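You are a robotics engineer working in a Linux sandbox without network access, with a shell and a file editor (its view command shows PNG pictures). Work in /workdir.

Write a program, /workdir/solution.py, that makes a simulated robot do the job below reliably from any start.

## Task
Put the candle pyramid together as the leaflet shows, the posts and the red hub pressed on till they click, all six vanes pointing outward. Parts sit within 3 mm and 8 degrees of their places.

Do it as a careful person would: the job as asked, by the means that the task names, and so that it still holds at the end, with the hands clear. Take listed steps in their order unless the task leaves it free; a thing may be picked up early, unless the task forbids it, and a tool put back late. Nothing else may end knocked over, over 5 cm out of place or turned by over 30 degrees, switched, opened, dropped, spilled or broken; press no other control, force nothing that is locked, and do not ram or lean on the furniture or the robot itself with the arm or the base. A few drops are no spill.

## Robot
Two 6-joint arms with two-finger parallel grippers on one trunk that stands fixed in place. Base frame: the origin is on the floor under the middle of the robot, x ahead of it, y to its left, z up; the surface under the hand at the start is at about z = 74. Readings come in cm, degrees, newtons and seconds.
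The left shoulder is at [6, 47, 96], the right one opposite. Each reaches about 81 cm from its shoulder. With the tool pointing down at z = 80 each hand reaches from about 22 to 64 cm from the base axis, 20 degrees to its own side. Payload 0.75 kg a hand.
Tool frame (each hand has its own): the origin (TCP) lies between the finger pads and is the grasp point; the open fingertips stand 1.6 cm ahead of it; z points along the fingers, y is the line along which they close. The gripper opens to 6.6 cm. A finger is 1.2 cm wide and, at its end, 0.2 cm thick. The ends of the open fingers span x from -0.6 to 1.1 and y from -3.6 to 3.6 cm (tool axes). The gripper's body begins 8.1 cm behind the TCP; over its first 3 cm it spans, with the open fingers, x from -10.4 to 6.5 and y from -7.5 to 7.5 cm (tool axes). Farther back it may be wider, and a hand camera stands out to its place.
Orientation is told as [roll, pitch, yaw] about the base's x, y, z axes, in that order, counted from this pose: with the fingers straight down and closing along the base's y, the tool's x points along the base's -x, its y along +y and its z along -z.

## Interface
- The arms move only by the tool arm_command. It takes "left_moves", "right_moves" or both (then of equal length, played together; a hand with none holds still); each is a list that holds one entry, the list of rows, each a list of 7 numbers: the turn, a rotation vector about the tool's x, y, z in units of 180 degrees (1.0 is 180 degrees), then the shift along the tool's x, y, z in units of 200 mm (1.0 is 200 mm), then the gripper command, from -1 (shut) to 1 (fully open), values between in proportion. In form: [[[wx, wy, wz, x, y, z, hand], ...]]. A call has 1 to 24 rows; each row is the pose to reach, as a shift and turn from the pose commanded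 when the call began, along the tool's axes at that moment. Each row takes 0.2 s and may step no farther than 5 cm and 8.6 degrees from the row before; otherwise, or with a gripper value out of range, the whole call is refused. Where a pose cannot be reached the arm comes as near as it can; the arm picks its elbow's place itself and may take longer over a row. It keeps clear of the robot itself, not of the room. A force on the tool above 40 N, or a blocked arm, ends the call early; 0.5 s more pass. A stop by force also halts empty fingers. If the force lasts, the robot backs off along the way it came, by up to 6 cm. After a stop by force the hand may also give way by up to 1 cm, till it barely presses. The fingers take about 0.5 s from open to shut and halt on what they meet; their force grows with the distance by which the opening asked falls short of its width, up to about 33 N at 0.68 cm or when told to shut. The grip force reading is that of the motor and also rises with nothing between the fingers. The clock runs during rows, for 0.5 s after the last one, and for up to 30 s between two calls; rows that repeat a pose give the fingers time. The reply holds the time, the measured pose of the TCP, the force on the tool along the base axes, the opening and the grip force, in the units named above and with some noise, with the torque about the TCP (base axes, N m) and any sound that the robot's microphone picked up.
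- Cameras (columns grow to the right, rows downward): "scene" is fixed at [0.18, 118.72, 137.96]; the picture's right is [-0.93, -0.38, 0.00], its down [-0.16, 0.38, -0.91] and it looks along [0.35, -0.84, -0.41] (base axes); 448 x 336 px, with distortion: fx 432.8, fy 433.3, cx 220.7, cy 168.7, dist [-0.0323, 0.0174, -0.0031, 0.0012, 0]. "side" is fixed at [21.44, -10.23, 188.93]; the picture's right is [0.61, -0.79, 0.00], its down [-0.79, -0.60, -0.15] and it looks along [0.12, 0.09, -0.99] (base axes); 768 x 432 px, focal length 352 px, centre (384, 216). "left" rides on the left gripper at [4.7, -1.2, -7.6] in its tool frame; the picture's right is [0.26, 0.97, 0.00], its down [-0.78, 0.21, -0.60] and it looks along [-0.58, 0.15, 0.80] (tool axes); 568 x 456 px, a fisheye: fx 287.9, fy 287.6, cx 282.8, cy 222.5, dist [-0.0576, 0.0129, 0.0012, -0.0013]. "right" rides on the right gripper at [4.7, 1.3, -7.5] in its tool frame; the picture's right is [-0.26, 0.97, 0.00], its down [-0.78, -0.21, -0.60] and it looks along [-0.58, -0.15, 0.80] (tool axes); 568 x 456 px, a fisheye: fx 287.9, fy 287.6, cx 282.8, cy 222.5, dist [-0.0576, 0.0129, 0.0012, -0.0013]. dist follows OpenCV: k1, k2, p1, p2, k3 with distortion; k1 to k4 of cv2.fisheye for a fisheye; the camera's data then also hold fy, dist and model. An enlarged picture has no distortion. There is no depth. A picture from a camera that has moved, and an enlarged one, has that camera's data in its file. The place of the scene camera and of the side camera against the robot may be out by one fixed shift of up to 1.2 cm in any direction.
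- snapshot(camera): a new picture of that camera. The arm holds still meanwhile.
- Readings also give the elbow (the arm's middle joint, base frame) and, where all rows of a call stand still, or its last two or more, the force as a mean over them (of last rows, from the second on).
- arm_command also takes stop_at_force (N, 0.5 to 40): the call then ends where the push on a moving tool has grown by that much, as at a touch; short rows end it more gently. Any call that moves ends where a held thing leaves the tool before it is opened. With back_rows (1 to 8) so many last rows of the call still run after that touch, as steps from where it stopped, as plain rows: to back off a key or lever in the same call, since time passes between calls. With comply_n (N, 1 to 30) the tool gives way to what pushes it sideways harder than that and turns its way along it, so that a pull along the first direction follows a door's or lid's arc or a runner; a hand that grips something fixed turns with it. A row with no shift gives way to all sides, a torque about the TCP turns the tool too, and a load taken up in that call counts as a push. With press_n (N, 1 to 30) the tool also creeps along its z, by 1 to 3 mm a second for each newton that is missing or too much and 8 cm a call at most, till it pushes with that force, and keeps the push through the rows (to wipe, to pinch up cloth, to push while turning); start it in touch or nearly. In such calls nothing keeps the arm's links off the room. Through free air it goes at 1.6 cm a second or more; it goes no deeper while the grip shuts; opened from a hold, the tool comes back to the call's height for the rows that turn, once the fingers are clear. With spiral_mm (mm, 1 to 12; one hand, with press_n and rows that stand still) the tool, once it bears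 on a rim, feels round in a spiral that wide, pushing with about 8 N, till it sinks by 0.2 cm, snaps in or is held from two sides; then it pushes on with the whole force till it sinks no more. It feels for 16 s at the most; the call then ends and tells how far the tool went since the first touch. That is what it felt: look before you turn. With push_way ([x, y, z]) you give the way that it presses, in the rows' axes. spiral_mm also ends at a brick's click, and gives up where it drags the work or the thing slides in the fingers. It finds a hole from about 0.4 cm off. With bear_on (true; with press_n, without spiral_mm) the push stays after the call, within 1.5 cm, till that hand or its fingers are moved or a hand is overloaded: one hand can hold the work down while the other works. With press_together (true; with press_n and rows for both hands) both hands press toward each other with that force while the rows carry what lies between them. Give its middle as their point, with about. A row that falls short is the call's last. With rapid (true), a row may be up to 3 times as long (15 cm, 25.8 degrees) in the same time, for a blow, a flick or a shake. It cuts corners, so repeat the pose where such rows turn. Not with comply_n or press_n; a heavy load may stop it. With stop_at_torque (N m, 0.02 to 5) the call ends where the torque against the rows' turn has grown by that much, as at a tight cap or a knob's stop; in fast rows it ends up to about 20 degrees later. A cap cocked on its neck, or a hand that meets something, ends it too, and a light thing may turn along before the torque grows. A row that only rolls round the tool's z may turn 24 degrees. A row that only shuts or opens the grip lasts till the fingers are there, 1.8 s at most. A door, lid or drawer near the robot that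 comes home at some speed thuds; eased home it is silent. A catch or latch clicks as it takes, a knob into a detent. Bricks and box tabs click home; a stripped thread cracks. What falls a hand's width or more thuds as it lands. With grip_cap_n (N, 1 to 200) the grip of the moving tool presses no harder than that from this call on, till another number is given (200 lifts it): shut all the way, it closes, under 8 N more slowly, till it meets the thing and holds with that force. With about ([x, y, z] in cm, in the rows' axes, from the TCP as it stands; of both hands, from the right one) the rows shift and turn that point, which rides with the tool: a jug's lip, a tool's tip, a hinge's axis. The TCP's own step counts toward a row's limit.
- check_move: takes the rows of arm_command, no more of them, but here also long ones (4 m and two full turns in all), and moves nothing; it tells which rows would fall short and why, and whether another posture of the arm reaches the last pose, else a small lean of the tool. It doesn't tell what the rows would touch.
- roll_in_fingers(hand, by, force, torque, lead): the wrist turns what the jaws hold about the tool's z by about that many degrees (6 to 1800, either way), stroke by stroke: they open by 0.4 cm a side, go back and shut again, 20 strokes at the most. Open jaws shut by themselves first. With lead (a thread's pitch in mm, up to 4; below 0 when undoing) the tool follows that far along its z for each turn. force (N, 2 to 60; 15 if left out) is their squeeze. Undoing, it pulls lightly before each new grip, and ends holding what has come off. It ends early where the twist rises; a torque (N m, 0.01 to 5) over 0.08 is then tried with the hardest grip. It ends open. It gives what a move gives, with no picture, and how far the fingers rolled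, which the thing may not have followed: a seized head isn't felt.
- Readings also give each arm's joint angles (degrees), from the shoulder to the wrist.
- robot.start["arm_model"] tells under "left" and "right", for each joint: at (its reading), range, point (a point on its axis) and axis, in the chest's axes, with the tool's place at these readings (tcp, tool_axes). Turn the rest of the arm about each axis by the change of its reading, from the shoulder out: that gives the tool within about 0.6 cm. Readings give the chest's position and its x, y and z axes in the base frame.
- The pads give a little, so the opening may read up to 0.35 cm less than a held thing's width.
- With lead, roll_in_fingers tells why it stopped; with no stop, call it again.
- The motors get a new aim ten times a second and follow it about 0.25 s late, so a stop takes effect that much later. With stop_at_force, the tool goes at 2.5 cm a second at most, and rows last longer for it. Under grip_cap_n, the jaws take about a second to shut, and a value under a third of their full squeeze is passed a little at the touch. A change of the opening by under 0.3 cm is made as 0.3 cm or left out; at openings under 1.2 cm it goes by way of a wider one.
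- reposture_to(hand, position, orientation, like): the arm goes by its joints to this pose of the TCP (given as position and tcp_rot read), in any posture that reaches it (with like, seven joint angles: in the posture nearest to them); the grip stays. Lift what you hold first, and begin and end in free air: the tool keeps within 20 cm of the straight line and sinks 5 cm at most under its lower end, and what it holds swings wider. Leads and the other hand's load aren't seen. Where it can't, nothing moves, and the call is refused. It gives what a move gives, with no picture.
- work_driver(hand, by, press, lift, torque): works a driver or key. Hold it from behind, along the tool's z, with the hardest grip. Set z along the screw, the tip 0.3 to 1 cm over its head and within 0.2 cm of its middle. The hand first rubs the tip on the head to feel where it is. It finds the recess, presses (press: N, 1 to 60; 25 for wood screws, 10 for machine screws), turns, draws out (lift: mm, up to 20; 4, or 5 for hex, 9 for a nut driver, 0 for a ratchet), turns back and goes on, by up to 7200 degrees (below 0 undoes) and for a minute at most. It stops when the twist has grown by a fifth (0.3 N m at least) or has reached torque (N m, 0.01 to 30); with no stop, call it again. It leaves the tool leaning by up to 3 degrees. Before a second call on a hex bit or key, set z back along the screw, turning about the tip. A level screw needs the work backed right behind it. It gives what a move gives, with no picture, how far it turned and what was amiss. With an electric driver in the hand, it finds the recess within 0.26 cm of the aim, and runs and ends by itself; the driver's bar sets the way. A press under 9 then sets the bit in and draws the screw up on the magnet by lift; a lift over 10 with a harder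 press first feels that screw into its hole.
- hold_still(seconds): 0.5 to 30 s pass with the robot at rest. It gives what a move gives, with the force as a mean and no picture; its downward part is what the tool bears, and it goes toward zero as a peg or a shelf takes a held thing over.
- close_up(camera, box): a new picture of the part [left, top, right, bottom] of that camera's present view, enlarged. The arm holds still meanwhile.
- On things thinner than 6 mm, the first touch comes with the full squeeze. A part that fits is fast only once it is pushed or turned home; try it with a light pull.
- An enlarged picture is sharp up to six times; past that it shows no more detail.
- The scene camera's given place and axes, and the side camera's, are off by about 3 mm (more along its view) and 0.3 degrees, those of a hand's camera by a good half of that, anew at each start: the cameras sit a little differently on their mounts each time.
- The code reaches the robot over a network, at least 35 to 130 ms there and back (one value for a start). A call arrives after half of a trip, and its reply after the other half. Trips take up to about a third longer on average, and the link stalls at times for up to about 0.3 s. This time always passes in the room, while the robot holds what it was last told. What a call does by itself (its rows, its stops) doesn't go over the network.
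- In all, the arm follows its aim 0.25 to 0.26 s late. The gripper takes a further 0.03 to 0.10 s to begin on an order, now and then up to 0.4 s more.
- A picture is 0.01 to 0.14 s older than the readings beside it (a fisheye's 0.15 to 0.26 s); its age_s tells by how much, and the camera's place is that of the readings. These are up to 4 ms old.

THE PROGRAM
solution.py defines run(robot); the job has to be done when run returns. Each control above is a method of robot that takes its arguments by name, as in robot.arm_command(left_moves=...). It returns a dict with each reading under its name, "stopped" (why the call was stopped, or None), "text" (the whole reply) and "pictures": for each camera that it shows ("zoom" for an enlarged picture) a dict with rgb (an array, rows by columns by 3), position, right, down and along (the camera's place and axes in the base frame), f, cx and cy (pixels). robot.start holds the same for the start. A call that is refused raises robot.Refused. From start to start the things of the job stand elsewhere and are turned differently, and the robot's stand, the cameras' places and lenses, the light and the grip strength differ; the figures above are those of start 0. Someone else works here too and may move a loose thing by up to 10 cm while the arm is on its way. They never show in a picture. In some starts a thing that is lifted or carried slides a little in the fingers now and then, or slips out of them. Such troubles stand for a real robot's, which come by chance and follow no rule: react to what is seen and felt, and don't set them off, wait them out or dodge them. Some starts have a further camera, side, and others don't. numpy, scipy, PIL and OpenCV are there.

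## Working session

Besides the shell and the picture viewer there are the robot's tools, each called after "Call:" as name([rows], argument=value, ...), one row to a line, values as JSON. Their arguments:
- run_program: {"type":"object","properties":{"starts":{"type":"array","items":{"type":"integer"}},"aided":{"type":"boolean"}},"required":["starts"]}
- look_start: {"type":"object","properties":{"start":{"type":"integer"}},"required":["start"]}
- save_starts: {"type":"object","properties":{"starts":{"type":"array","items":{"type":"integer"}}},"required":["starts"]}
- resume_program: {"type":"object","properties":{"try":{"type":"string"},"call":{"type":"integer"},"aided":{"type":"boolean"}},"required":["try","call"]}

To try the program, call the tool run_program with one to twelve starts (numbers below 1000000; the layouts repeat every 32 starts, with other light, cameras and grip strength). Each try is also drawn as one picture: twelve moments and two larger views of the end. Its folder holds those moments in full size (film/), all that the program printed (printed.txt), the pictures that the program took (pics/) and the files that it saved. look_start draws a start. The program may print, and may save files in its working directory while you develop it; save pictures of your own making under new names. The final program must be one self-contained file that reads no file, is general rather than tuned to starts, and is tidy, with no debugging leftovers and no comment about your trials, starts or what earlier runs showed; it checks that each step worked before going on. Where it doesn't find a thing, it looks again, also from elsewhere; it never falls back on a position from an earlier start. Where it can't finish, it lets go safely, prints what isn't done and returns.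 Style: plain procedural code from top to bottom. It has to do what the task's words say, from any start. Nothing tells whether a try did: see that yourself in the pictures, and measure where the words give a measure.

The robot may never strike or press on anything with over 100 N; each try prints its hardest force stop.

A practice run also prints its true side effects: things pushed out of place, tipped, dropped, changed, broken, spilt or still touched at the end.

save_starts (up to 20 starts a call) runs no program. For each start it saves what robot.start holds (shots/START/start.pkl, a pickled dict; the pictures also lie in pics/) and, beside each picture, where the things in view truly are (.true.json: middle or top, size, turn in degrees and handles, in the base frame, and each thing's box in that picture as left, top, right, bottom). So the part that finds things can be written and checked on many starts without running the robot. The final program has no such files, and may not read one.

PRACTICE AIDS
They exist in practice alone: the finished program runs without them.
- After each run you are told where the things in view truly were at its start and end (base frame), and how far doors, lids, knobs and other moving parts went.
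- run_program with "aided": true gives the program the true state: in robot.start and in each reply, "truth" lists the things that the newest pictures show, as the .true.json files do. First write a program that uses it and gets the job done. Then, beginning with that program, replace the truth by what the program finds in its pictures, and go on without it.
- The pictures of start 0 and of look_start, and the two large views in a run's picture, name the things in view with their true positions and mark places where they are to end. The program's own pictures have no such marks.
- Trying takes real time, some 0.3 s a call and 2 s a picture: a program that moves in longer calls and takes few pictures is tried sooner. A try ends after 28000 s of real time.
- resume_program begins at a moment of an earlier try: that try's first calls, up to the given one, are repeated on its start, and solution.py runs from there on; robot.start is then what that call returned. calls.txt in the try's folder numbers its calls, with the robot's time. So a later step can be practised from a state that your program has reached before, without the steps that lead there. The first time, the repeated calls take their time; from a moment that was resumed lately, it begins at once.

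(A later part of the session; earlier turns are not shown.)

```bash
cd /workdir && cat src/h_plan.py src/h2_ways.py src/j_act.py
```

```text
# ------------------------------------------------------------ choosing grasps

def pinches(point, closing, toward, leans, width, cost=0.0, depth=0.0, final=True):
    """Grasps on a point that lies depth ahead of the TCP, leaning about the closing line.

    pose is the tool in the part's frame as it comes, shut as it holds; a final grasp can put the part in."""
    grasps = []
    for lean in leans:
        z = turn(lean * np.asarray(closing)) @ toward
        for y in (closing, -closing):
            x = np.cross(y, z)
            T = frame(point - depth * z - 0.1 * x, np.stack([x, y, z], 1))
            grasps.append(Record(pose=T, shut=T, width=width, cost=cost + 0.8 * (x[2] > 0.2), final=final))
            grasps[-1].plain = grasps[-1]
    return grasps


def upright_pinches(spots, leans):
    return [g for height, width, cost, depth in spots for lean in leans
            for g in pinches(height * EZ, EY, -EZ, [lean], width, cost + height * np.sin(np.radians(lean)) ** 2 / 8, depth)]


def askew(grasps, point, angles, axis=EX):
    """The grasps, and the same turned about an axis of the part; the fingers set the part right as they shut."""
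    return grasps + [Record(**{**vars(g), "pose": nudged(g.pose, np.r_[a * axis, ORIGIN], point),
                               "cost": g.cost + 0.2 + (a / 35) ** 2, "width": g.width + abs(a) / 35})
                     for g in grasps for a in angles]


def vane_pinches():
    """On the head's sides, for putting it in; on the peg, the head's length or the blade, for picking it up."""
    head, peg, middle = 1.05 * EZ, -0.55 * EZ, 0.38 * EZ
    sideways = [*range(30, 151, 15), *range(-150, -29, 15)]
    grasps = askew(pinches(head, EY, -EZ, range(-60, 61, 15), 1.2, 0, 0.8), head, (-25, -13, 13, 25))
    grasps += askew(pinches(peg, EX, EZ, range(-135, 136, 15), 0.66, 1.0, 1.3, False), peg, (-30, -15, 15, 30), EZ)
    grasps += askew(pinches(middle, EZ, EX, sideways, 3.2, 1.5, 1.3, False), middle, (-14, 14))
    across, normal = PITCH[:3, 1], PITCH[:3, 2]
    for along, out in ((4.8, 0.4), (6.8, 1.0)):
        for sign in (1, -1):
            point = along * EX + 1.18 * EZ - sign * out * across
            grasps += askew(pinches(point, normal, sign * across, sign * np.arange(-60, 81, 20), 0.25, 0.3, 0.6, False),
                            point, (-45, -33, -18, 18, 33, 45))
    for along, width in ((4.5, 3.1), (7.3, 4.2)):
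        grasps += pinches(along * EX + 1.18 * EZ, across, normal, np.add(sideways, 90), width, 2.0, 1.1, False)
    return grasps


LEANS = (0, 15, 25, 35, 45, 55, 65, 75, 85, 95, 110, 130, 150, 180)
GRASPS = {
    "turntable": upright_pinches([(13.5, 0.5, 0, 0), (10, 0.5, 0.2, 0), (3.6, 1.6, 1, 0.8)], LEANS),
    "tree": upright_pinches([(2.7, 2.3, 0, 0), (2.7, 2.3, 0.6, 0.9), (4.1, 1.7, 1, 0.7)], LEANS),
    "post": upright_pinches([(9.3, 1.6, 0, 0), (6.5, 1.6, 0, 0), (12.4, 1.8, 0.6, 0), (4.3, 1.6, 0.5, 0),
                             (9.3, 1.6, 1, 1.0), (4.3, 1.6, 1.2, 1.0), (12.4, 1.8, 1.4, 0.9)], LEANS),
    "crown": [g for along in (3.3, 5) for g in pinches(along * EX + 0.55 * EZ, EY, -EZ, range(-180, 180, 10), 2.4, 0, 1.3)],
    "hub": upright_pinches([(2.35, 2.2, 0, 0.9)], LEANS[:7])
    + askew(pinches(3.3 * EY + 0.7 * EZ, EZ, -EY, (-40, 0, 40), 1.4, 1, 0.6, False), 3.3 * EY + 0.7 * EZ, (-20, 20)),
    "vane": vane_pinches(),
    "candle": upright_pinches([(5.3, 1.35, 0, 0), (5.5, 1.35, 0.7, 1.1), (2.2, 1.35, 1.2, 1.1)], LEANS),
}
HANDLES = {"turntable": upright_pinches([(13.5, 0.5, 0, 0), (10, 0.5, 0.2, 0)], LEANS[:9]),
           "hub": upright_pinches([(3.95, 1.3, 0, 1.1)], LEANS[:9]),
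           "base": upright_pinches([(1.05, 2.1, 0, 1.2)], LEANS[:7])}
SPINS = {"base": 15, "turntable": 15, "tree": 15, "post": 15, "crown": 120, "hub": 15, "vane": 360, "candle": 10}
HOVER = {"turntable": 2.4, "tree": 2.0, "post": 2.4, "crown": 6.3, "hub": 2.2, "vane": 2.2, "candle": 2.5}
CLICKING = ("post", "hub")
BACK = 5.0


def spins(kind):
    return np.array([spin(a * EZ) for a in range(0, 360, SPINS[kind])])


def open_span(width, room=2.0):
    return min(width + room, FULL_OPENING)


def backed(T, distance):
    return shifted(T, -distance * T[:3, 2])


def stance_cost(room, arm, q, span, rise):
    """What it costs in nearness to things to come in along the fingers to q, and to rise from there."""
    T, cost = links(arm.shoulder, q)[2], 0.0
    for pose, wanted in ((T, 0.7), (backed(T, BACK / 2), 1.2), (backed(T, BACK), 1.8), (shifted(T, rise * EZ), 1.2)):
        near = nearest_posture(arm, pose, q)
        if near is None or abs(near - q).max() > 45 or abs(near[4]) < 8 or near[2] < 18:
            return np.inf
        least = arm_gap(room, arm, near, span)
        if least < 0.03:
            return np.inf
        cost += 1.5 * max(1 - least / wanted, 0) ** 2
    return cost


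def push_cost(arm, poses):
    """What it costs that a push with a leaning tool twists the soft wrist."""
    lean, out = HAND_LENGTH * poses[:, :2, 2], unit(poses[:, :2, 3] - arm.shoulder[:2])
    return 0.07 * abs((lean * out).sum(1)) + 0.25 * abs((lean * out[:, ::-1] * [1, -1]).sum(1))


def best_stance(room, arm, poses, span, rise, limit=np.inf, pushing=False):
    """The cheapest of the tool poses, with its posture and cost."""
    q, strain = easiest_postures(arm.shoulder, poses)
    strain = strain + pushing * push_cost(arm, poses)
    best = Record(cost=np.inf)
    for k in np.argsort(strain):
        if strain[k] + 0.05 >= min(best.cost, limit):
            break
        cost = strain[k] + stance_cost(room, arm, q[k], span, rise)
        if cost < best.cost:
            best = Record(cost=cost, pose=poses[k], q=q[k], index=k)
    return best


for kind, grasps in GRASPS.items():
    grasps[:] = [g for g in grasps if all(
        gap(hand_solid(round(open_span(g.width, 1.2), 1)), backed(g.pose, back), SOLIDS[kind].cloud) > 0.1
        for back in (0, 1.5, 3))]


# ------------------------------------------------- planning a part's way to its seat

HAND_OVER_COST, SET_DOWN_COST = 3.0, 14.0
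MEETING_SPOTS = np.array([(x, y, z) for x in (31, 38) for y in (-12, 0, 12) for z in (90, 98, 107)], float)
MEETINGS = np.array([frame(MEETING_SPOTS[k % len(MEETING_SPOTS)], R)
                     for k, R in enumerate(Rotation.random(6000, random_state=0).as_matrix())])
NO_WAY, BY_THE_TABLE = Record(cost=np.inf), Record(cost=SET_DOWN_COST, by=0)


def new_search(world, kind, seats):
    """What the planning for a kind of part keeps at hand. A setting is a turn of the rotor, with its cost."""
    carrier, middle = first_of(world, STEPS[kind].parent), first_of(world, "base").pose[:3, 3]
    moving = [p for p in world.parts if p.holder or p.kind == kind and is_loose(p) and norm(p.pose[:3, 3] - middle) < 12]
    spots = np.array([seat @ turned_by for seat in seats for turned_by in spins(kind)])
    search = Record(world=world, kind=kind, spots=spots, settings=[], known={}, least={})
    for by in [0] + [30, -30, 60, -60, 90, -90, 120, -120, 150, -150, 180] * (kind in ("tree", "vane")):
        turn_in_mind(world, carrier, by)
        cost = (1.5 + abs(by) / 60 + world.spoiled.get("swing", 0)) * (by != 0)
        search.settings.append(Record(by=by, cost=cost, room=room_of(world, moving), goals=pose_of(carrier) @ spots))
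        turn_in_mind(world, carrier, -by)
    goals, costs = (np.array([getattr(s, name) for s in search.settings]) for name in ("goals", "cost"))
    for arm in world.arms.values():
        least = {g: (easiest_postures(arm.shoulder, goals @ g.shut)[1].min(1) + costs).min()
                 for g in GRASPS[kind] if g.final and g.plain is g}
        search.least[arm] = np.array([least.get(g.plain, np.inf) for g in GRASPS[kind]])
    return search


def way_in(search, arm, hold, limit):
    """How an arm can put the part into a seat as it holds it, and by how much the rotor has to be turned for that."""
    best, key = NO_WAY, (arm.side, "place")
    for setting in search.settings if hold.final else []:
        effort = setting.cost + search.world.spoiled.get(key, 0)
        stance = best_stance(setting.room, arm, setting.goals @ hold.shut, open_span(hold.width, 1), HOVER[search.kind],
                             min(best.cost, limit) - effort, search.kind in CLICKING)
        if effort + stance.cost < best.cost:
            best = Record(cost=effort + stance.cost, act="place", key=key, by=setting.by, stance=stance,
                          seat=search.spots[stance.index])
    return best


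@lru_cache(100000)
def hands_apart(first, second, turned_by):
    """Whether two hands on one part keep clear of each other as one comes and the other goes."""
    second = turned_grasp(second, spin(turned_by * EZ))
    for staying, moving in ((first, second), (second, first)):
        cloud = apply(staying.shut, hand_solid(round(staying.width, 1)).cloud).astype(np.float32)
        hand = hand_solid(round(open_span(moving.width), 1))
        if any(gap(hand, backed(moving.shut, back), cloud) < 0.7 for back in (0, BACK / 2, BACK)):
            return False
    return True


def meeting(search, giver, hold, grasp, limit):
    """The postures of both arms for a hand-over."""
    taker, room = other_arm(search.world, giver), search.settings[0].room
    poses = MEETINGS @ frame(-MIDDLES[search.kind])
    (giving, first), (taking, second) = (easiest_postures(a.shoulder, poses @ g.shut)
                                         for a, g in ((giver, hold), (taker, grasp)))
    costs = 0.5 * (first + second) + (MEETINGS[:, 2, 3] - 90) / 40
    for k in np.argsort(costs)[:40]:
        if costs[k] >= limit:
            break
        sides = ((giver, giving[k], hold, taker, taking[k]), (taker, taking[k], grasp, giver, giving[k]))
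        if all(stance_cost(room, arm, q, FULL_OPENING, 0) == 0
               and arm_gap(Record(cloud=arm_cloud(other, beside, 0), table=0), arm, q, g.width) > 0.3
               for arm, q, g, other, beside in sides):
            if body_gap(room, SOLIDS[search.kind], poses[k]) > 2:
                return Record(cost=costs[k], giving=giving[k], taking=taking[k])
    return NO_WAY


def way_on(search, arm, hold, passes, limit=np.inf):
    """The cheapest way from a hold to a seat, with up to so many hand-overs."""
    best, searched = search.known.get((arm, hold, passes), (NO_WAY, -np.inf))
    if best.cost < searched or limit <= searched:
        return best
    best, other = way_on(search, arm, hold, 0, limit) if passes else way_in(search, arm, hold, limit), other_arm(search.world, arm)
    if passes:
        grasps, turns = GRASPS[search.kind], range(0, 360, max(45, SPINS[search.kind]))
        least = np.minimum(search.least[other], HAND_OVER_COST + search.least[arm].min() if passes > 1 else np.inf)
        facing = np.array([g.shut[:3, 2] for g in grasps]) @ np.transpose([hold.shut[:3, 2] @ turn(a * EZ) for a in turns])
        costs = [g.cost + search.world.spoiled.get((other.side, g), 0) if g.plain is g else np.inf for g in grasps]
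        efforts = HAND_OVER_COST + np.array(costs)[:, None] + 0.4 * facing
        bounds = efforts + least[:, None]
        for k, t in zip(*np.unravel_index(np.argsort(bounds, None), bounds.shape)):
            allowed = min(best.cost - 0.5, limit, 18)
            if bounds[k, t] >= allowed:
                break
            if hands_apart(hold, grasps[k], turns[t]):
                rest = way_on(search, other, grasps[k], passes - 1, allowed - efforts[k, t])
                if efforts[k, t] + rest.cost < allowed:
                    grasp = turned_grasp(grasps[k], spin(turns[t] * EZ))
                    place = meeting(search, arm, hold, grasp, allowed - efforts[k, t] - rest.cost)
                    if place.cost < np.inf:
                        best = Record(cost=efforts[k, t] + rest.cost + place.cost, act="pass", key=(other.side, grasps[k]),
                                      by=rest.by, grasp=grasp, meeting=place)
    search.known[arm, hold, passes] = best, limit
    return best


def turned_grasp(grasp, turned_by):
    return Record(**{**vars(grasp), "pose": turned_by @ grasp.pose, "shut": turned_by @ grasp.shut})


def pick_options(search, part):
    """The grasps on a loose part, each with the least that its whole way can cost.

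    Where room is short, a grasp may be taken with a narrower opening or a little higher.
    A part that is stuck in its seat has to be drawn out as it was put in."""
    world, grasps, options = search.world, GRASPS[part.kind], []
    stuck = norm(search.settings[0].goals[:, :3, 3] - part.pose[:3, 3], axis=1).min() < STEPS[part.kind].depth
    room = room_of(world, [part])
    room.table = min(room.table, corners_of(part)[:, 2].min()) - 0.05
    poses = part.pose @ spins(part.kind) @ np.array([g.pose for g in grasps])[:, None]
    for arm in world.arms.values():
        passed = HAND_OVER_COST + min(search.least[other_arm(world, arm)].min(), HAND_OVER_COST + search.least[arm].min())
        passed = min(passed, SET_DOWN_COST)
        strains = easiest_postures(arm.shoulder, poses)[1].min(1)
        for grasp, tools, strain, least in zip(grasps, poses, strains, np.minimum(search.least[arm], passed)):
            low = tools[:, 2, 3].min() < room.table + 4
            variants = [(0, 0), (0.9, 0)] + [(0, 0.3), (0.9, 0.3), (0.5, 0.6)] * int(low)
            for narrower, higher in variants if grasp.final or not stuck else []:
                effort = grasp.cost + world.spoiled.get((part, arm.side, grasp), 0) + 1.5 * narrower + 3 * higher
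                options.append(Record(bound=effort + strain + least, effort=effort, least=least, part=part, room=room, arm=arm,
                                      grasp=grasp, width=grasp.width - narrower, tools=tools, higher=higher))
    return options


def way_up(search, parts):
    """The cheapest way for one of the loose parts; it begins with picking it up.

    From a tight spot, a part may have to be set down in the open to be taken in another way."""
    best = NO_WAY
    for o in sorted((option for part in parts for option in pick_options(search, part)), key=lambda option: option.bound):
        allowed = best.cost - 0.3 - o.effort
        if o.bound - o.effort >= allowed:
            break
        stance = best_stance(o.room, o.arm, frame(o.higher * EZ) @ o.tools, open_span(o.width), 3, allowed - o.least)
        if stance.cost + o.least < allowed:
            rest = way_on(search, o.arm, o.grasp.plain, 2, min(allowed - stance.cost, SET_DOWN_COST))
            rest = rest if rest.cost < SET_DOWN_COST else BY_THE_TABLE
            if stance.cost + rest.cost < allowed:
                grasp = turned_grasp(o.grasp, spins(search.kind)[stance.index])
                grasp.width = o.width
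                best = Record(cost=o.effort + stance.cost + rest.cost, act="pick", key=(o.part, o.arm.side, o.grasp), by=rest.by,
                              part=o.part, arm=o.arm, grasp=grasp, stance=stance)
    return best


# ------------------------------------------------------------- getting around

SIGHT = unit([-0.26, 0, 0.96])
VIEW_TURNS = np.array([tool_turn(tilt, heading, roll) for heading in range(-180, 180, 12)
                       for roll, tilts in ((0, (-10, 5, 20, 35, 50, 62)), (180, (20, 35, 50, 65, 80))) for tilt in tilts])


def go(world, arm, goal, span=None):
    """Takes the arm round everything to a posture. Where the wrist is straight, it goes by its joints."""
    span = arm.span if span is None else span
    width = arm.opening if arm.load else max(span, arm.opening)
    path = next(filter(None, (route(world, arm, goal, width, margin) for margin in (2.0, 1.3, 0.7))), None)
    if path is None:
        other = other_arm(world, arm)
        return not other.load and not is_parked(other) and goal is not arm.rest and park(world, other) and go(world, arm, goal, span)
    pending = []
    for a, b in zip([arm.q, *path], path):
        steps = np.linspace(a, b, 60)
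        straight = np.flatnonzero(abs(steps[:, 4]) < 8)
        if len(straight):
            entry, way_out = steps[max(straight[0] - 1, 0)], steps[min(straight[-1] + 1, 59)]
            if straight[0] and follow(arm, pending + [entry], rest=0, span=span):
                return False
            if any(anchor(arm, q) for q in np.linspace(entry, way_out, int(travel(arm, entry, way_out) / 15) + 2)[1:]):
                return False
            pending = []
        pending.append(b)
    return not follow(arm, pending, span=span)


def glide(arm, T, pace, free=True):
    """Moves the tool straight to T."""
    path = straight_path(arm, arm.q, T)
    return "out of reach" if path is None else follow(arm, path, pace, free=free)


def is_parked(arm):
    return travel(arm, arm.q, arm.rest) < 3


def park(world, arm):
    return is_parked(arm) or go(world, arm, arm.rest)


def make_way(world, arm, q):
    """Parks the other arm if it is idle and near to the posture q of this one."""
    other = other_arm(world, arm)
    apart = cKDTree(arm_cloud(other, other.q, 0)[::8]).query(arm_cloud(arm, q, 0)[::8])[0].min()
    if apart < 10 and not other.load:
        park(world, other)


def viewpoint(world, arm, points, dip, distances=(17, 21, 27), shown=()):
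    """A posture from which the arm's camera sees the points, looking down by about dip."""
    focus, room = points.mean(0), room_for(world, arm)
    sights = np.tile(VIEW_TURNS @ SIGHT, (len(distances), 1))
    eyes = focus - sights * np.repeat(distances, len(VIEW_TURNS))[:, None]
    poses = np.tile(np.eye(4), (len(eyes), 1, 1))
    poses[:, :3, :3] = np.tile(VIEW_TURNS, (len(distances), 1, 1))
    poses[:, :3, 3] = eyes - poses[:, :3, :3] @ arm.mount[:3, 3]
    q, costs = easiest_postures(arm.shoulder, poses)
    costs = 0.5 * costs + norm(eyes - focus, axis=1) / 8 + ((np.degrees(np.arcsin(-sights[:, 2])) - dip) / 14) ** 2
    costs += np.nan_to_num(norm(q - arm.q, axis=1)) / 200
    other = other_arm(world, arm)
    pieces = np.concatenate([hand_solid(round(other.opening, 1)).planes @ inv(other.pose)]
                            + [SOLIDS[p.kind].planes @ inv(pose_of(p)) for p in world.parts if p not in shown])
    ahead = Record(table=room.table, cloud=apply(shifted(other.pose, -4 * EZ), hand_solid(3).cloud).astype(np.float32))
    best, goal = np.inf, None
    for k in np.argsort(costs):
        if costs[k] >= best:
            break
        cost = costs[k] + 6 * hidden(points, eyes[k], pieces).mean()
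        if cost < best and min(arm_gap(r, arm, q[k], FULL_OPENING, arm.load) for r in (room, ahead)) > 2.4:
            best, goal = cost, q[k]
    return goal


def watch(world, arm, points, dip, distances=(17, 21, 27), shown=()):
    """Takes an arm to where its camera sees the points."""
    goal = viewpoint(world, arm, points, dip, distances, shown)
    return goal is not None and go(world, arm, goal, None if arm.load else FULL_OPENING)
```

```bash
cd /workdir && cat src/k_do.py src/l_place.py
```

```text
# ------------------------------------------------------ gripping and handing over

EMPTY, BEARING_FORCE = 0.04, 16


def settle(arm, point, tolerance=0.15):
    """Steers the TCP to a point, or till the fingers bear on something. Returns how far off it stays."""
    for _ in range(3):
        if norm(point - arm.pose[:3, 3]) > tolerance and arm.force[2] < BEARING_FORCE:
            if steer(arm, arm.pose[:3, 3], point - arm.pose[:3, 3], weights=(1, 1, 1)):
                return np.inf
    return norm(point - arm.pose[:3, 3])


def reach_for(world, arm, part, grasp, q):
    """Brings the open fingers round a part, by sight.

    Returns None, or its pose as this hand sees it: without and with a round part's turn about its axis."""
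    T, start, views = links(arm.shoulder, q)[2], pose_of(part), []
    make_way(world, arm, q)
    if not go(world, arm, nearest_posture(arm, backed(T, BACK), q), open_span(grasp.width)):
        return None
    slack = (4, 4, 4, 0.6, 0.6, 0.6) if part.holder else (4, 4, 6, 1, 1, 0.3)
    for back, search, widest in ((1.8, 2.5, 60 * (part.kind in SYMMETRY)), (0, 0, 0)):
        views.append(look_at(arm, part))
        found = refit(world, views, part, slack, search, widest)
        if not found.sure or is_loose(part) and overlaps(part.kind, found.pose, [p for p in world.parts if p is not part]):
            part.lost = not part.holder
            return None
        believe(world, part, found.pose)
        goal = motion_of(part.kind, start, found.pose) @ T
        if norm(goal[:3, 3] - T[:3, 3]) > 2 or norm(turn_of(inv(T) @ goal)) > 20:
            return None
        if glide(arm, backed(goal, back), 0.8 + back / 3) or not back and settle(arm, goal[:3, 3]) > 0.7:
            glide(arm, backed(arm.pose, BACK / 2), 1.0, free=False)
            return None
    return motion_of(part.kind, start, found.pose) @ start, found.pose


def shut_on(arm, grasp, seen):
    """Shuts the fingers. Returns where that leaves the part in them, or None if they hold nothing of its width."""
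    set_fingers(arm, 0, 5)
    if not max(0.6 * grasp.plain.width - 0.75, EMPTY) <= arm.opening < grasp.plain.width + 0.5:
        return None
    plain, grip = inv(grasp.shut) @ grasp.pose @ inv(arm.pose) @ np.array(seen)
    return shifted(grip, -(plain @ grasp.shut)[1, 3] * EY)


def take_hold(arm, part, grasp, grip):
    part.holder, part.grip, part.grasp, arm.load = arm, grip, grasp, part


def let_go(arm):
    """Opens the fingers a little and draws them back."""
    set_fingers(arm, open_span(max(arm.opening, 0.3), 1.4), 4)
    for back in (BACK, BACK / 2):
        if glide(arm, backed(arm.pose, back), 1.0) != "out of reach":
            break


def still_held(world, arm):
    """Checks by the opening and by sight that the hand has its part, and how."""
    part = arm.load
    seen = see_hold(world, arm, [look_at(arm, part)])
    if arm.opening < (EMPTY if part.grasp.plain.width < 1 else 0.3) and not (seen and part.kind == "vane"):
        part.pose, part.holder, part.lost, arm.load = pose_of(part), None, True, None
    return arm.load is part


def pick(world, part, way):
    arm, grasp = way.arm, way.grasp
    seen = reach_for(world, arm, part, grasp, way.stance.q)
    if seen is None:
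        return False
    grip = shut_on(arm, grasp, seen)
    if grip is None:
        part.lost = True
        let_go(arm)
        return False
    take_hold(arm, part, grasp, grip)
    glide(arm, shifted(arm.pose, 3.5 * EZ), 1.0, free=False)
    return True


def hand_over(world, part, way):
    giver, taker = part.holder, other_arm(world, part.holder)
    make_way(world, giver, way.meeting.giving)
    if not go(world, giver, way.meeting.giving):
        return False
    seen = reach_for(world, taker, part, way.grasp, way.meeting.taking)
    if seen is None:
        return False
    grip = shut_on(taker, way.grasp, seen)
    if grip is None:
        let_go(taker)
        return False
    giver.load = None
    take_hold(taker, part, way.grasp, grip)
    let_go(giver)
    return True


def hold_of(part):
    """The grasp as it is by the last measurement."""
    G = inv(part.grip)
    hold = Record(pose=G, shut=G, width=max(part.holder.opening, 0.2) + 0.2, final=part.grasp.final)
    hold.plain = hold
    return hold


# ---------------------------------------------------------- putting a part in

def landmark(world, kind):
    """What shows where a seat is. The shaft is too thin for that, but it stands in the middle of the base."""
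    return first_of(world, "base" if kind == "hub" else STEPS[kind].parent)


def seat_pose(world, kind, seat, mark_pose=None):
    T = pose_of(first_of(world, STEPS[kind].parent)) @ seat
    return T if mark_pose is None else mark_pose @ inv(pose_of(landmark(world, kind))) @ T


def look_at_seat(world, arm, part):
    return look(arm, np.vstack([corners_of(landmark(world, part.kind)),
                                apply(pose_of(part), [ORIGIN, 1.5 * MIDDLES[part.kind]])]), 20)


def see_seat(world, part, seat, arms, widest):
    """Sees a held part and its seat together. Returns the pose that it is to take as its hand reckons, or None."""
    mark, slack = landmark(world, part.kind), (0.8, 0.8, 6, 0.5, 0.5, 0.4)
    views = [look_at_seat(world, arm, part) for arm in arms]
    fits = (refit(world, [view], mark, slack, 2.0, widest * (mark.kind != "base")) for view in views[::-1])
    found = next((found for found in fits if found.sure), None)
    if not found:
        mark.lost = True
        return None
    believe(world, mark, found.pose)
    below, above = guess_for(world, views, mark, slack), guess_for(world, views, part, HOLD_SLACK)
    fit(views, [below, above], view_slack=(1, 1, 1, 0.3, 0.3, 0.3))
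    if above.score < 0.2:
        return None
    part.grip = inv(part.holder.pose) @ above.pose
    return motion_of(part.kind, above.pose, seat_pose(world, part.kind, seat, below.pose)) @ above.pose


def see_amiss(world, part, seat, arms):
    """Sees how a part lies in its seat, since under load the hand is not where it reads.

    Returns its pose, how far its tip is off, less what a wrong depth in the picture explains, and its lean; or None."""
    mark, tip = landmark(world, part.kind), tip_of(part.kind)
    for arm in arms[::-1]:
        views = [look_at_seat(world, arm, part)]
        below = refit(world, views, mark, (3, 3, 6, 1, 1, 1), 2.0)
        above = refit(world, views, part, HOLD_SLACK if part.holder is arm else (5, 5, 5, 0.6, 0.6, 0.6), 1.2)
        if below.sure and above.sure:
            goal = motion_of(part.kind, above.pose, seat_pose(world, part.kind, seat, below.pose)) @ above.pose
            off, sight = apply(above.pose, tip) - apply(goal, tip), unit(goal[:3, 3] - views[0].pose[:3, 3])
            height = off[2] - sight[2] * (off[:2] @ sight[:2]) / (sight[:2] @ sight[:2] + 0.3)
            return Record(pose=above.pose, aside=off * [1, 1, 0], height=height, lean=norm(turn_of(inv(goal) @ above.pose)))
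    return None


def tip_of(kind):
    """The point of a part that enters first."""
    return -STEPS[kind].depth * EZ * (kind not in ("crown", "hub", "candle"))


def step_to(part, goal, height, free=True):
    """Steers the part's tip to a height over its place. Returns what is then amiss."""
    tip = tip_of(part.kind)
    aim = apply(goal, tip + height * EZ)
    steer(part.holder, apply(pose_of(part), tip), aim - apply(pose_of(part), tip), free)
    return apply(pose_of(part), tip) - aim


def lower_in(part, goal):
    """Brings the tip close over its hole, and then half a centimetre into it."""
    depth = STEPS[part.kind].depth
    for height in (depth + 0.5, depth + 0.25):
        miss = step_to(part, goal, height)
    for _ in range(4):
        if norm(miss[:2]) > (0.05 if part.kind in ("vane", "hub") else 0.08) or miss[2] > 0.2:
            miss = step_to(part, goal, depth + 0.15)
    step_to(part, goal, depth - 0.15, False)
    if 0.05 < step_to(part, goal, depth - 0.55, False)[2] < 0.45:
        step_to(part, goal, depth - 0.8, False)


def hover(part, goal, height, free=True):
    return glide(part.holder, goal @ frame(height * EZ) @ inv(part.grip), 0.7, free=free)


def watch_seat(world, arm, part, seat):
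    """Takes a hand's camera to where it sees the part go in."""
    depth = STEPS[part.kind].depth
    around_tip = [polar(0.9, a, z) for a in (0, 120, 240) for z in (depth + 0.1, depth + 0.8)] + tip_of(part.kind)
    return watch(world, arm, apply(seat_pose(world, part.kind, seat), around_tip), 15 if part.kind == "hub" else 28, shown=[part])


def enter(world, part, seat, arms):
    """Tries till the part's tip is seen to be in its hole. Returns the pose that it is to take, or None."""
    kind, depth = part.kind, STEPS[part.kind].depth
    for attempt in range(5):
        goal = see_seat(world, part, seat, arms, 180 if attempt == 0 else 10)
        if goal is not None and attempt == 0:
            goal = None if hover(part, goal, HOVER[kind]) else see_seat(world, part, seat, arms, 0)
        if goal is not None and kind == "crown":
            for height in np.arange(pose_of(part)[2, 3] - goal[2, 3] - 0.5, 2.3, -0.5):
                step_to(part, goal, height)
            goal = see_seat(world, part, seat, arms, 0)
        if goal is None:
            return None
        lower_in(part, goal)
        seen = see_amiss(world, part, seat, arms)
        if seen and seen.height < depth - 0.35 and norm(seen.aside) < 0.8:
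            return goal
        if part.holder.opening < EMPTY or hover(part, goal, depth + 1.1, False):
            return None
    return None


def press_home(world, part, arm, arms):
    """Pushes harder and harder till something is heard.

    The hub is kept in the middle by sight: a shaft that leans on the crown would lever the posts out."""
    start, clicks, aside, point = arm.q, arm.clicks, np.zeros(3), arm.pose[:3, 3]
    foot = np.r_[pose_of(part)[:2, 3], point[2]] if part.kind in CLICKING else point
    for force in range(5, 30, 3):
        if push_down(arm, start, foot, force, aside) or arm.clicks != clicks or norm(arm.pose[:3, 3] - point) > 2.5:
            break
        seen = part.kind == "hub" and see_amiss(world, part, STEPS["hub"].seats[0], arms)
        if seen:
            aside = np.clip(aside - seen.aside, -1.2, 1.2)
    push_down(arm, np.r_[arm.q[:3], start[3:]], foot, 0)


def place(world, part, way):
    """Puts the held part in, presses it home, lets go and checks how it sits."""
    arm, kind = part.holder, part.kind
    make_way(world, arm, way.stance.q)
    above = (nearest_posture(arm, shifted(way.stance.pose, (HOVER[kind] + more) * EZ), way.stance.q) for more in (1.3, 0))
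    if not go(world, arm, next(q for q in above if q is not None)):
        return False
    helper, clicks = other_arm(world, arm), arm.clicks
    arms = [arm, helper] if watch_seat(world, helper, part, way.seat) else [arm]
    goal = enter(world, part, way.seat, arms)
    if goal is None:
        if arm.pose[2, 3] < way.stance.pose[2, 3] + HOVER[kind]:
            glide(arm, shifted(arm.pose, HOVER[kind] * EZ), 0.7, free=False)
        return False
    for height in (0.25, 0.05) if kind in CLICKING else (0.2, -0.05, -0.25):
        step_to(part, goal, height, False)
    for _ in range(2):
        if kind in CLICKING and arm.clicks <= clicks:
            press_home(world, part, arm, arms)
    part.pressed = int(arm.clicks > clicks)
    part.seat = way.seat @ spin(turn_of(inv(seat_pose(world, kind, way.seat)) @ goal)[2] * (kind in ROUND) * EZ)
    part.parent, part.holder, arm.load = first_of(world, STEPS[kind].parent), None, None
    let_go(arm)
    return part.pressed or sits_well(world, part, arms)


def is_home(kind, aside, height, lean):
    """Whether a part sits in its seat; one that has to click may still lack its last push."""
    return aside < 0.9 and height < (0.5 if kind in CLICKING else 0.27) and lean < 12


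def sits_well(world, part, arms):
    """Looks at a part that was put in, if need be from elsewhere. One that is not home counts as loose again."""
    seen = None
    for arm in [None] + free_arms(world, pose_of(part)[:3, 3]):
        if arm is None or watch_seat(world, arm, part, part.seat):
            seen = see_amiss(world, part, part.seat, [arm] if arm else arms) or seen
            if seen and is_home(part.kind, norm(seen.aside), seen.height, seen.lean):
                return True
    for rider in riders(world, part)[::-1]:
        rider.pose, rider.parent, rider.lost = pose_of(rider), None, True
    part.pose, part.parent, part.lost = seen.pose if seen else pose_of(part), None, not seen
    return False


# ------------------------------------------------- turning the rotor or the base

def arc(part, T, by):
    """The tool's poses as it turns a part about its upright axis."""
    return [nudged(T, np.r_[a * EZ, ORIGIN], pose_of(part)[:3, 3]) for a in np.linspace(0, by, int(abs(by) / 4) + 2)[1:]]


def arc_path(arm, part, q, by):
    path = [q]
    for T in arc(part, links(arm.shoulder, q)[2], by):
        path.append(nearest_posture(arm, T, path[-1]))
        if path[-1] is None or abs(path[-1] - path[-2]).max() > 20 or abs(path[-1][4]) < 10:
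            return None
    return path[1:]


def way_round(world, part, by):
    """The hand and the grasp with which to turn a part."""
    rotor = part if part.kind == "base" else first_of(world, "turntable")
    room, still = room_of(world), room_of(world, [rotor] + riders(world, rotor))
    spots = [s @ t for s in (ring(8.8, 0, 3, 60) if part.kind == "base" else [np.eye(4)]) for t in spins(part.kind)]
    grasps = [turned_grasp(g, spot) for g in HANDLES[part.kind] for spot in spots]
    starts = pose_of(part) @ np.array([g.pose for g in grasps])
    ends = nudged(np.eye(4), np.r_[by * EZ, ORIGIN], pose_of(part)[:3, 3]) @ starts
    best = Record(cost=np.inf)
    for arm in [arm for arm in world.arms.values() if not arm.load]:
        q, costs = easiest_postures(arm.shoulder, starts)
        costs = costs + easiest_postures(arm.shoulder, ends)[1] + [g.cost for g in grasps]
        for k in np.argsort(costs):
            if costs[k] >= best.cost:
                break
            span, path = open_span(grasps[k].width), arc_path(arm, part, q[k], by)
            if path and all(arm_gap(still, arm, step, span) > 0.8 for step in path[::2]):
                cost = costs[k] + stance_cost(room, arm, q[k], span, 0) + stance_cost(still, arm, path[-1], span, 0)
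                if cost < best.cost:
                    best = Record(cost=cost, arm=arm, grasp=grasps[k], q=q[k], by=by)
    return best


def swing(world, part, by):
    """Turns the base, the turntable or the hub by that much, or by as much of it as one stroke allows."""
    ways = [way_round(world, part, stroke) for stroke in {by, *np.clip(by, [-70, -45, -25], [70, 45, 25])}]
    way = min(ways, key=lambda w: w.cost - abs(getattr(w, "by", 0)) / 12)
    if np.isinf(way.cost):
        return False
    arm = way.arm
    if reach_for(world, arm, part, way.grasp, way.q) is None:
        return False
    set_fingers(arm, 0, 5)
    path = arc_path(arm, part, arm.q, way.by)
    turned_round = arm.opening > EMPTY and path is not None and not follow(arm, path, 1.5, free=False)
    if turned_round:
        turn_in_mind(world, part, way.by)
    let_go(arm)
    if part.kind == "base":
        watch(world, arm, apply(part.pose, BASE_RIM), 60, (32, 38), [part])
    found = refit(world, [look_at(arm, part)], part, (1, 1, 8, 0.6, 0.6, 0.4), 4.0 if part.kind == "base" else 2.0, 60)
    part.lost = found.score < 0.4
    if not part.lost:
        believe(world, part, found.pose)
    return turned_round
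```

```bash
cd /workdir && cat src/n_survey.py src/o_mend.py src/p_job.py
```

```text
# ------------------------------------------------------------ looking over the table

TABLE_SPOTS = np.array([(x, y, 76) for x in range(26, 81, 6) for y in range(-54, 49, 6)], float)
# Till the leaflet is found, it may stand anywhere behind this.
FAR_WALL = cloud_of([box_corners((64, 66), (-120, 60), (92, 108))], 1.5)
BASE_RIM = np.array([polar(11, bearing) for bearing in range(0, 360, 30)])


def new_world(robot):
    return Record(robot=robot, arms={side: new_arm(robot, side) for side in ("left", "right")}, parts=[], fixtures=FAR_WALL,
                  table=TABLE_HEIGHT, unknown=0, chance=np.random.default_rng(0), tuning=np.zeros(24), spoiled={})


def missing(world, kind):
    """How many parts of the kind are unknown or lost."""
    return len(STEPS[kind].seats) - sum(part.kind == kind and not (part.lost and is_loose(part)) for part in world.parts)


def lookouts(world, arm, points, count, distances, ways):
    """Postures from which the camera sees the points from new sides; ways lists from where they were seen."""
    chance, room = world.chance, room_for(world, arm)
    room.table += world.unknown
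    turns = np.array([tool_turn(*angles) for angles in chance.uniform((-15, -180, -45), (55, 180, 45), (5000, 3))])
    sights = turns @ SIGHT
    eyes = chance.choice(points, len(turns)) - sights * chance.uniform(*distances, (len(turns), 1))
    poses = np.array([frame(eye - R @ arm.mount[:3, 3], R) for eye, R in zip(eyes, turns)])
    q, strain = easiest_postures(arm.shoulder, poses)
    easy = (strain < 1.5) & (poses[:, 2, 3] > room.table + 3) & (eyes[:, 0] > 20)
    q, eyes, sights = q[easy], eyes[easy], sights[easy]
    toward, nearness = unit(points - eyes[:, None]), distances[0] / norm(points - eyes[:, None], axis=2)
    worth = ((toward * sights[:, None]).sum(2) > 0.93) * np.minimum(1.4 * nearness, 1) ** 2
    chosen, usable = [], np.ones(len(q), bool)
    while len(chosen) < count and usable.any():
        novelty = np.min([norm(toward - way, axis=2) for way in ways] + [np.full(worth.shape, 0.6)], 0)
        seen = sum(way.any(1) for way in ways)
        k = np.argmax(usable * (0.01 + (worth * novelty / (1 + seen) ** 1.5).sum(1)))
        usable[k] = False
        if arm_gap(room, arm, q[k], FULL_OPENING, arm.load) > 2.4:
            chosen.append(q[k])
            ways.append(toward[k] * (worth[k] > 0)[:, None])
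    return chosen


def tour(world, arm, points, count, distances, ways, framed=None):
    """Takes pictures of the points from many sides, keeping above the height that a missing part may have."""
    world.unknown = max([np.ptp(SOLIDS[kind].corners, axis=0).max() + 1.5 for kind in STEPS if missing(world, kind)], default=0)
    if not other_arm(world, arm).load:
        park(world, other_arm(world, arm))
    stops, views = lookouts(world, arm, points, count, distances, ways), []
    while stops:
        q = stops.pop(np.argmin([travel(arm, arm.q, stop) for stop in stops]))
        if go(world, arm, q, None if arm.load else FULL_OPENING):
            views.append(look(arm, framed))
            mask_fingers(views[-1])
    world.unknown = 0
    return views


def balance_white(arm, views):
    """Takes the colour cast out of a camera's pictures, by the mat."""
    pixels = np.hstack([view.rgb[::6, ::6] * view.gains for view in views])
    colour = np.median(pixels[likeness(tones(pixels), PAINT_TABLE[PAINTS.index("mat")]) > 0.5], 0)
    gains = np.clip(np.nan_to_num(MAT_COLOUR * colour[1] / colour, nan=1), 0.9, 1.1).astype(np.float32)
    arm.gains = arm.gains * gains
    for view in views:
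        view.gains = arm.gains


def spot_base(views):
    """Where a brown disc of the base's size lies, or None."""
    brown = paint_field(views, TABLE_HEIGHT)[PAINTS.index("brown"), round(BASE_TOP / LAYER)]
    radius = norm(np.mgrid[-55:56, -55:56], axis=0) * CELL
    disc, beside = radius < 10, (radius > 13) & (radius < 16)
    fitting = cv2.filter2D(brown.copy(), -1, disc / disc.sum() - beside / beside.sum())
    cell = np.array(np.unravel_index(fitting.argmax(), fitting.shape))
    return frame([*(FIELD_CORNER + CELL * cell), TABLE_HEIGHT + BASE_TOP]) if fitting.max() > 0.4 else None


def tune_by_base(world, views, base):
    """Calibrates the arms by the views that show the base. Returns its pose, or None if too few do."""
    S, slack = SHAPES["base"], (4, 4, 6, 2, 2, 2)
    shares = [in_sight(view, project(view, apply(base, BASE_RIM))).mean() for view in views]
    showing = [views[k] for k in np.argsort(shares)[::-1] if shares[k] > 0.4]
    bearings = [bearing_of(best_spin([view], S, fit([view], [guess(S, slide(view, S, base, 6), slack)]).pose, (), 60)[:3, 0])
                for view in showing[:7]]
    base = base @ spin(min(bearings, key=lambda b: abs(wrap(np.subtract(bearings, b), 120)).sum(), default=0) * EZ)
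    for reach in (6, 2):
        fits = [(view, fit([view], [guess(S, slide(view, S, base, reach), slack)])) for view in showing]
        sightings = [sighting(view, found) for view, found in fits if found.score > 0.45]
        if any(sum(s.arm is arm for s in sightings) < 4 for arm in world.arms.values()):
            return None
        base = calibrate(world, sightings, base)
        for view in views:
            locate(view)
    return base


def note_fixtures(world, views, field):
    """Finds the mat, the leaflet and the racks. The bench to the right of the mat holds someone else's things."""
    world.mat = mat_of(field)
    for kind in ("leaflet", *RACKS):
        world.parts += [new_part(kind, found.pose) for found in find(world, views, field, kind, LYING[kind][0])]
    front, right = world.mat[0]
    bench = np.array([(x, right - beyond, world.table + z) for x in (front, 85)
                      for beyond, z in ((5.8, 0), (5.8, 3), (8.3, 8), (30, 8), (30, 0))])
    world.fixtures = np.vstack([cloud_of([bench], 0.8)] + [FAR_WALL] * (first_of(world, "leaflet") is None))


def refit_racks(world, views):
    """Once it is known what lies on a rack, its size and its ends show better."""
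    for rack in [part for part in world.parts if part.kind in RACKS]:
        starts, known = [rack.pose @ frame(shift * EX) for shift in (-3, -1.5, 0, 1.5, 3)], [p for p in world.parts if p is not rack]
        fits = {kind: best_fit(world, views, kind, starts, known) for kind in RACKS}
        rack.kind = max(fits, key=lambda kind: fits[kind].score)
        rack.pose = fits[rack.kind].pose


def take_stock(world, views):
    """Adds the things that the views show and that are not yet known. Returns whether all are known."""
    field = paint_field(views, world.table)
    if len(world.parts) == 1:
        note_fixtures(world, views, field)
    for kind in STEPS:
        lost = [part for part in world.parts if part.kind == kind and part.lost and is_loose(part)]
        for found in find(world, views, field, kind, missing(world, kind)) if missing(world, kind) else []:
            if lost:
                lost.sort(key=lambda part: norm(part.pose[:3, 3] - found.pose[:3, 3]))
                part = lost.pop(0)
                part.pose, part.lost = found.pose, False
            else:
                world.parts.append(new_part(kind, found.pose))
    return not any(missing(world, kind) for kind in STEPS)


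def survey(world):
    """Looks over the table, calibrates by the base, and finds the parts. Returns whether the base was found."""
    views, ways = [], []
    for _ in range(3):
        for arm in world.arms.values():
            new = tour(world, arm, TABLE_SPOTS, 12, (30, 44), ways)
            if new:
                balance_white(arm, new)
            views += new
        base = None if world.parts else spot_base(views)
        if base is not None:
            for arm in list(world.arms.values())[::-1]:
                views += tour(world, arm, base[None, :3, 3], 5, (28, 50), [], apply(base, BASE_RIM))
            base = tune_by_base(world, views, base)
            world.parts = [] if base is None else [new_part("base", base)]
        if world.parts and take_stock(world, views):
            break
    refit_racks(world, views)
    return bool(world.parts)


# ------------------------------------------------------------ when things go wrong

def views_of(views, part):
    """The nearest views that have the part in them."""
    spot = apply(pose_of(part), MIDDLES[part.kind])
    showing = [view for view in views if in_sight(view, project(view, spot), 25)]
    return sorted(showing, key=lambda view: norm(view.pose[:3, 3] - spot))[:6]


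def find_base_again(world, views):
    base, spot = first_of(world, "base"), spot_base(views)
    if spot is not None:
        base.pose = shifted(base.pose, (spot - base.pose)[:3, 3] * [1, 1, 0])
        found = refit(world, views_of(views, base), base, (1, 1, 8, 1, 1, 0.2), 0, 60)
        if found.sure:
            base.pose, base.lost = found.pose, False


def seat_if_home(world, part):
    """A part that counts as loose but is seen in a free seat counts as seated."""
    carrier = first_of(world, STEPS[part.kind].parent)
    for seat in free_seats(world, part.kind) if is_seated(carrier) else []:
        off = inv(pose_of(carrier) @ seat) @ part.pose
        lean = angle(off[:3, 2], EZ) if part.kind in ROUND else min(norm(turn_of(off @ T)) for T in spins(part.kind))
        if is_home(part.kind, norm(off[:2, 3]), abs(off[2, 3]), lean):
            part.parent, part.seat = carrier, seat @ spin(turn_of(off)[2] * (part.kind in ROUND) * EZ)


def check_known(world, views):
    """Fits the known parts in the views. Loose ones that are gone count as lost; returns the doubtful seated ones."""
    base, doubtful = first_of(world, "base"), []
    if base.lost:
        find_base_again(world, views)
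    for part in [base] + [p for kind in STEPS for p in world.parts if p.kind == kind and not p.holder]:
        seeing = views_of(views, part)
        if len(seeing) < 2:
            continue
        carries = part.kind in ("base", "turntable", "hub") and not is_loose(part)
        found = refit(world, seeing, part, (4, 4, 6, 0.5, 0.5, 0.4), 0, 180 * carries * (part is not base))
        if found.count < 60:
            continue
        off = norm(apply(found.pose, found.pivot) - apply(pose_of(part), found.pivot))
        there = found.score > (LEAST_SCORE[part.kind] if part.lost and is_loose(part) else 0.33) and off < (0.6 if part.parent else 2)
        if there and (carries or is_loose(part)):
            believe(world, part, found.pose)
        part.lost = not there and not part.parent
        if there and is_loose(part):
            seat_if_home(world, part)
        if part.parent and not there:
            doubtful.append(part)
    return doubtful


def look_closer(world, parts):
    """Looks at seated parts from near by; those that are not home count as loose again."""
    for part in parts:
        if part.parent:
            sits_well(world, part, [])


def look_for_lost(world):
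    """Looks for what is lost: near where it was, then farther round. What stays lost is forgotten."""
    spots = np.array([pose_of(part)[:3, 3] for part in world.parts if part.lost] or [TABLE_SPOTS.mean(0)])
    apart = norm((TABLE_SPOTS[:, None] - spots)[..., :2], axis=2).min(1)
    views = []
    for radius, count in ((14, 4), (28, 6), (200, 10)):
        if any(part.lost for part in world.parts) or radius > 100:
            for arm in free_arms(world, spots[0])[:1 if radius < 20 else 2]:
                views += tour(world, arm, TABLE_SPOTS[apart < radius], count, (26, 42), [])
            look_closer(world, check_known(world, views))
            if take_stock(world, views) and not any(part.lost for part in world.parts):
                break
    world.parts = [part for part in world.parts if not (part.lost and is_loose(part))]
    for part in world.parts:
        part.lost = False


def set_down(world, arm):
    """Lays the held part on a free spot of the mat. Returns whether it did."""
    part, room, count = arm.load, room_for(world, arm), 3000
    turns = np.array([tool_turn(*a) for a in world.chance.uniform((-10, -180, -180), (70, 180, 180), (count, 3))])
    poses = np.array([frame(ORIGIN, R @ part.grip[:3, :3]) for R in turns])
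    poses[:, :2, 3] = world.chance.uniform(world.mat[0] + 8, np.minimum(world.mat[1] - 8, 62), (count, 2))
    poses[:, 2, 3] = world.table + 0.25 - (poses[:, 2, :3] @ SOLIDS[part.kind].corners.T).min(1)
    tools = poses @ inv(part.grip)
    q, strain = easiest_postures(arm.shoulder, tools)
    costs = strain + poses[:, 2, :3] @ MIDDLES[part.kind] + poses[:, 2, 3] + norm(tools[:, :3, 3] - arm.pose[:3, 3], axis=1) / 40
    costs -= np.minimum(cKDTree(room.cloud).query(poses[:, :3, 3])[0], 14) / 5
    for k in np.argsort(costs)[:np.isfinite(costs).sum()]:
        if gap(SOLIDS[part.kind], poses[k], room.cloud) >= FAR and stance_cost(room, arm, q[k], open_span(arm.opening), 4) < 1.5:
            if not go(world, arm, nearest_posture(arm, shifted(tools[k], 4 * EZ), q[k])) or glide(arm, tools[k], 1.0, free=False):
                return False
            part.pose, part.holder, part.lost, arm.load = pose_of(part), None, True, None
            let_go(arm)
            return True
    return False


def missing_clicks(world):
    seated = sum(part.kind in CLICKING and part.parent is not None for part in world.parts)
    return seated - sum(arm.clicks for arm in world.arms.values())


def press_again(world):
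    """Presses once more on what is likeliest to lack its click; on a post by way of the crown, once that is on."""
    part = min((p for p in world.parts if p.kind in CLICKING and p.parent), key=lambda p: p.pressed)
    part.pressed += 1
    top, turns = part, spins(part.kind)
    if part.kind == "post" and not free_seats(world, "crown"):
        top = first_of(world, "crown")
        turns = [spin((bearing_of(part.seat[:3, 3]) - bearing_of(top.seat[:3, 0])) * EZ)]
    grasps = [turned_grasp(grasp, T) for grasp in GRASPS[top.kind] if grasp.final for T in turns]
    poses, span = pose_of(top) @ np.array([grasp.pose for grasp in grasps]), open_span(max(grasp.width for grasp in grasps))
    stance, arm = min(((best_stance(room_of(world), arm, poses, span, 0, pushing=True), arm) for arm in world.arms.values()),
                      key=lambda pair: pair[0].cost)
    if stance.cost < np.inf and reach_for(world, arm, top, grasps[stance.index], stance.q):
        set_fingers(arm, 0, 5)
        press_home(world, top, arm, [arm])
        let_go(arm)


def inspect(world):
    """Looks at the finished pyramid from all round. Returns whether every part is still in its place."""
    base = first_of(world, "base")
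    points = apply(base.pose, [polar(8, bearing, z) for bearing in range(0, 360, 60) for z in (3, 19)])
    views = [view for arm in world.arms.values() for view in tour(world, arm, points, 4, (27, 40), [])]
    look_closer(world, check_known(world, views))
    return not any(free_seats(world, kind) for kind in STEPS)


# ------------------------------------------------------------------ the job

PATIENCE = 32


def seats_to_fill(world, kind):
    """The free seats; of the posts' seats the farthest, since a post is in the way of those behind it."""
    seats, base = free_seats(world, kind), first_of(world, "base")
    return [max(seats, key=lambda seat: (base.pose @ seat)[0, 3])] if kind == "post" else seats


def next_way(world, kind):
    """The part to go on with, and what to do with it."""
    search, held = new_search(world, kind, seats_to_fill(world, kind)), [part for part in world.parts if part.holder]
    if held:
        return Record(**vars(way_on(search, held[0].holder, hold_of(held[0]), 2)), part=held[0])
    return way_up(search, [part for part in world.parts if part.kind == kind and is_loose(part)])


def work_on(world, kind):
    """Takes the next step toward one more part of the kind in its place. A step that fails counts as dearer from then on."""
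    way = next_way(world, kind)
    if np.isinf(way.cost):
        if not any(arm.load and set_down(world, arm) for arm in world.arms.values()):
            for part in world.parts:
                part.lost |= part.kind == kind and is_loose(part)
    elif way.by:
        swung = swing(world, first_of(world, STEPS[kind].parent), way.by)
        world.spoiled["swing"] = world.spoiled.get("swing", 0) + (0.3 if swung else 2)
    elif not {"pick": pick, "pass": hand_over, "place": place}[way.act](world, way.part, way):
        world.spoiled[way.key] = world.spoiled.get(way.key, 0) + 1


def cup_strain(world, base_pose):
    """How hard it is for the hands to get at the three cups from the side."""
    tools = np.array([frame(polar(8.8, 0, 5.5), tool_turn(tilt, heading))
                      for tilt in (65, 75, 85) for heading in range(120, 241, 15)])
    return sum(min(easiest_postures(arm.shoulder, base_pose @ spin(a * EZ) @ tools)[1].min(initial=10)
                   for arm in world.arms.values()) for a in (60, 180, 300))


def turn_base(world):
    """Turns the bare base so that no cup lies behind the pyramid, where no hand would get at it."""
    base = first_of(world, "base")
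    for _ in range(4):
        costs = {by: cup_strain(world, base.pose @ spin(by * EZ)) + abs(by) / 40 for by in range(-60, 61, 5)}
        by = min(costs, key=costs.get)
        if costs[by] < costs[0] - 1.5:
            swing(world, base, by)
        if base.lost:
            look_for_lost(world)


def next_step(world):
    """Does what is next. Returns how much of the patience that takes if it leads nowhere, or 0 if all is done."""
    holding = [arm for arm in world.arms.values() if arm.load and still_held(world, arm)]
    due = [kind for kind in STEPS if free_seats(world, kind)]
    if any(part.lost and not (holding and is_loose(part)) for part in world.parts):
        look_for_lost(world)
    elif holding and is_seated(first_of(world, STEPS[holding[0].load.kind].parent)):
        work_on(world, holding[0].load.kind)
    elif holding:
        set_down(world, holding[0])
    elif missing_clicks(world) > 0 and any(p.kind in CLICKING and p.parent and p.pressed < 2 for p in world.parts):
        press_again(world)
    elif not due:
        return 0 if inspect(world) else 1
    elif any(part.kind == due[0] and not part.parent for part in world.parts):
        work_on(world, due[0])
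    else:
        look_for_lost(world)
        return 8
    return 1


def assemble(world):
    """Works through the leaflet till all is in place, or till many steps in a row have led nowhere."""
    most, patience, effort = 0, PATIENCE, 1
    while patience > 0 and effort:
        effort = next_step(world)
        seated = len(riders(world, first_of(world, "base")))
        patience -= effort
        if seated > most:
            most, patience, world.spoiled = seated, PATIENCE, {}


def finish(world):
    """Lays down what is still held, takes the hands away and tells what is not done."""
    for arm in world.arms.values():
        if arm.load and not any(set_down(world, arm) for _ in range(3)):
            print("The", arm.side, "hand found no room to lay down the", arm.load.kind)
    for arm in 2 * list(world.arms.values()):
        park(world, arm)
    undone = [f"{len(free_seats(world, kind))} x {kind}" for kind in STEPS if free_seats(world, kind)]
    undone += [f"{missing_clicks(world)} x click"] * (missing_clicks(world) > 0)
    print("Not done: " + ", ".join(undone) if undone else "The pyramid is put together.")


def run(robot):
    world = new_world(robot)
    if survey(world):
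        turn_base(world)
        assemble(world)
    else:
        print("The base was not found.")
    finish(world)
```

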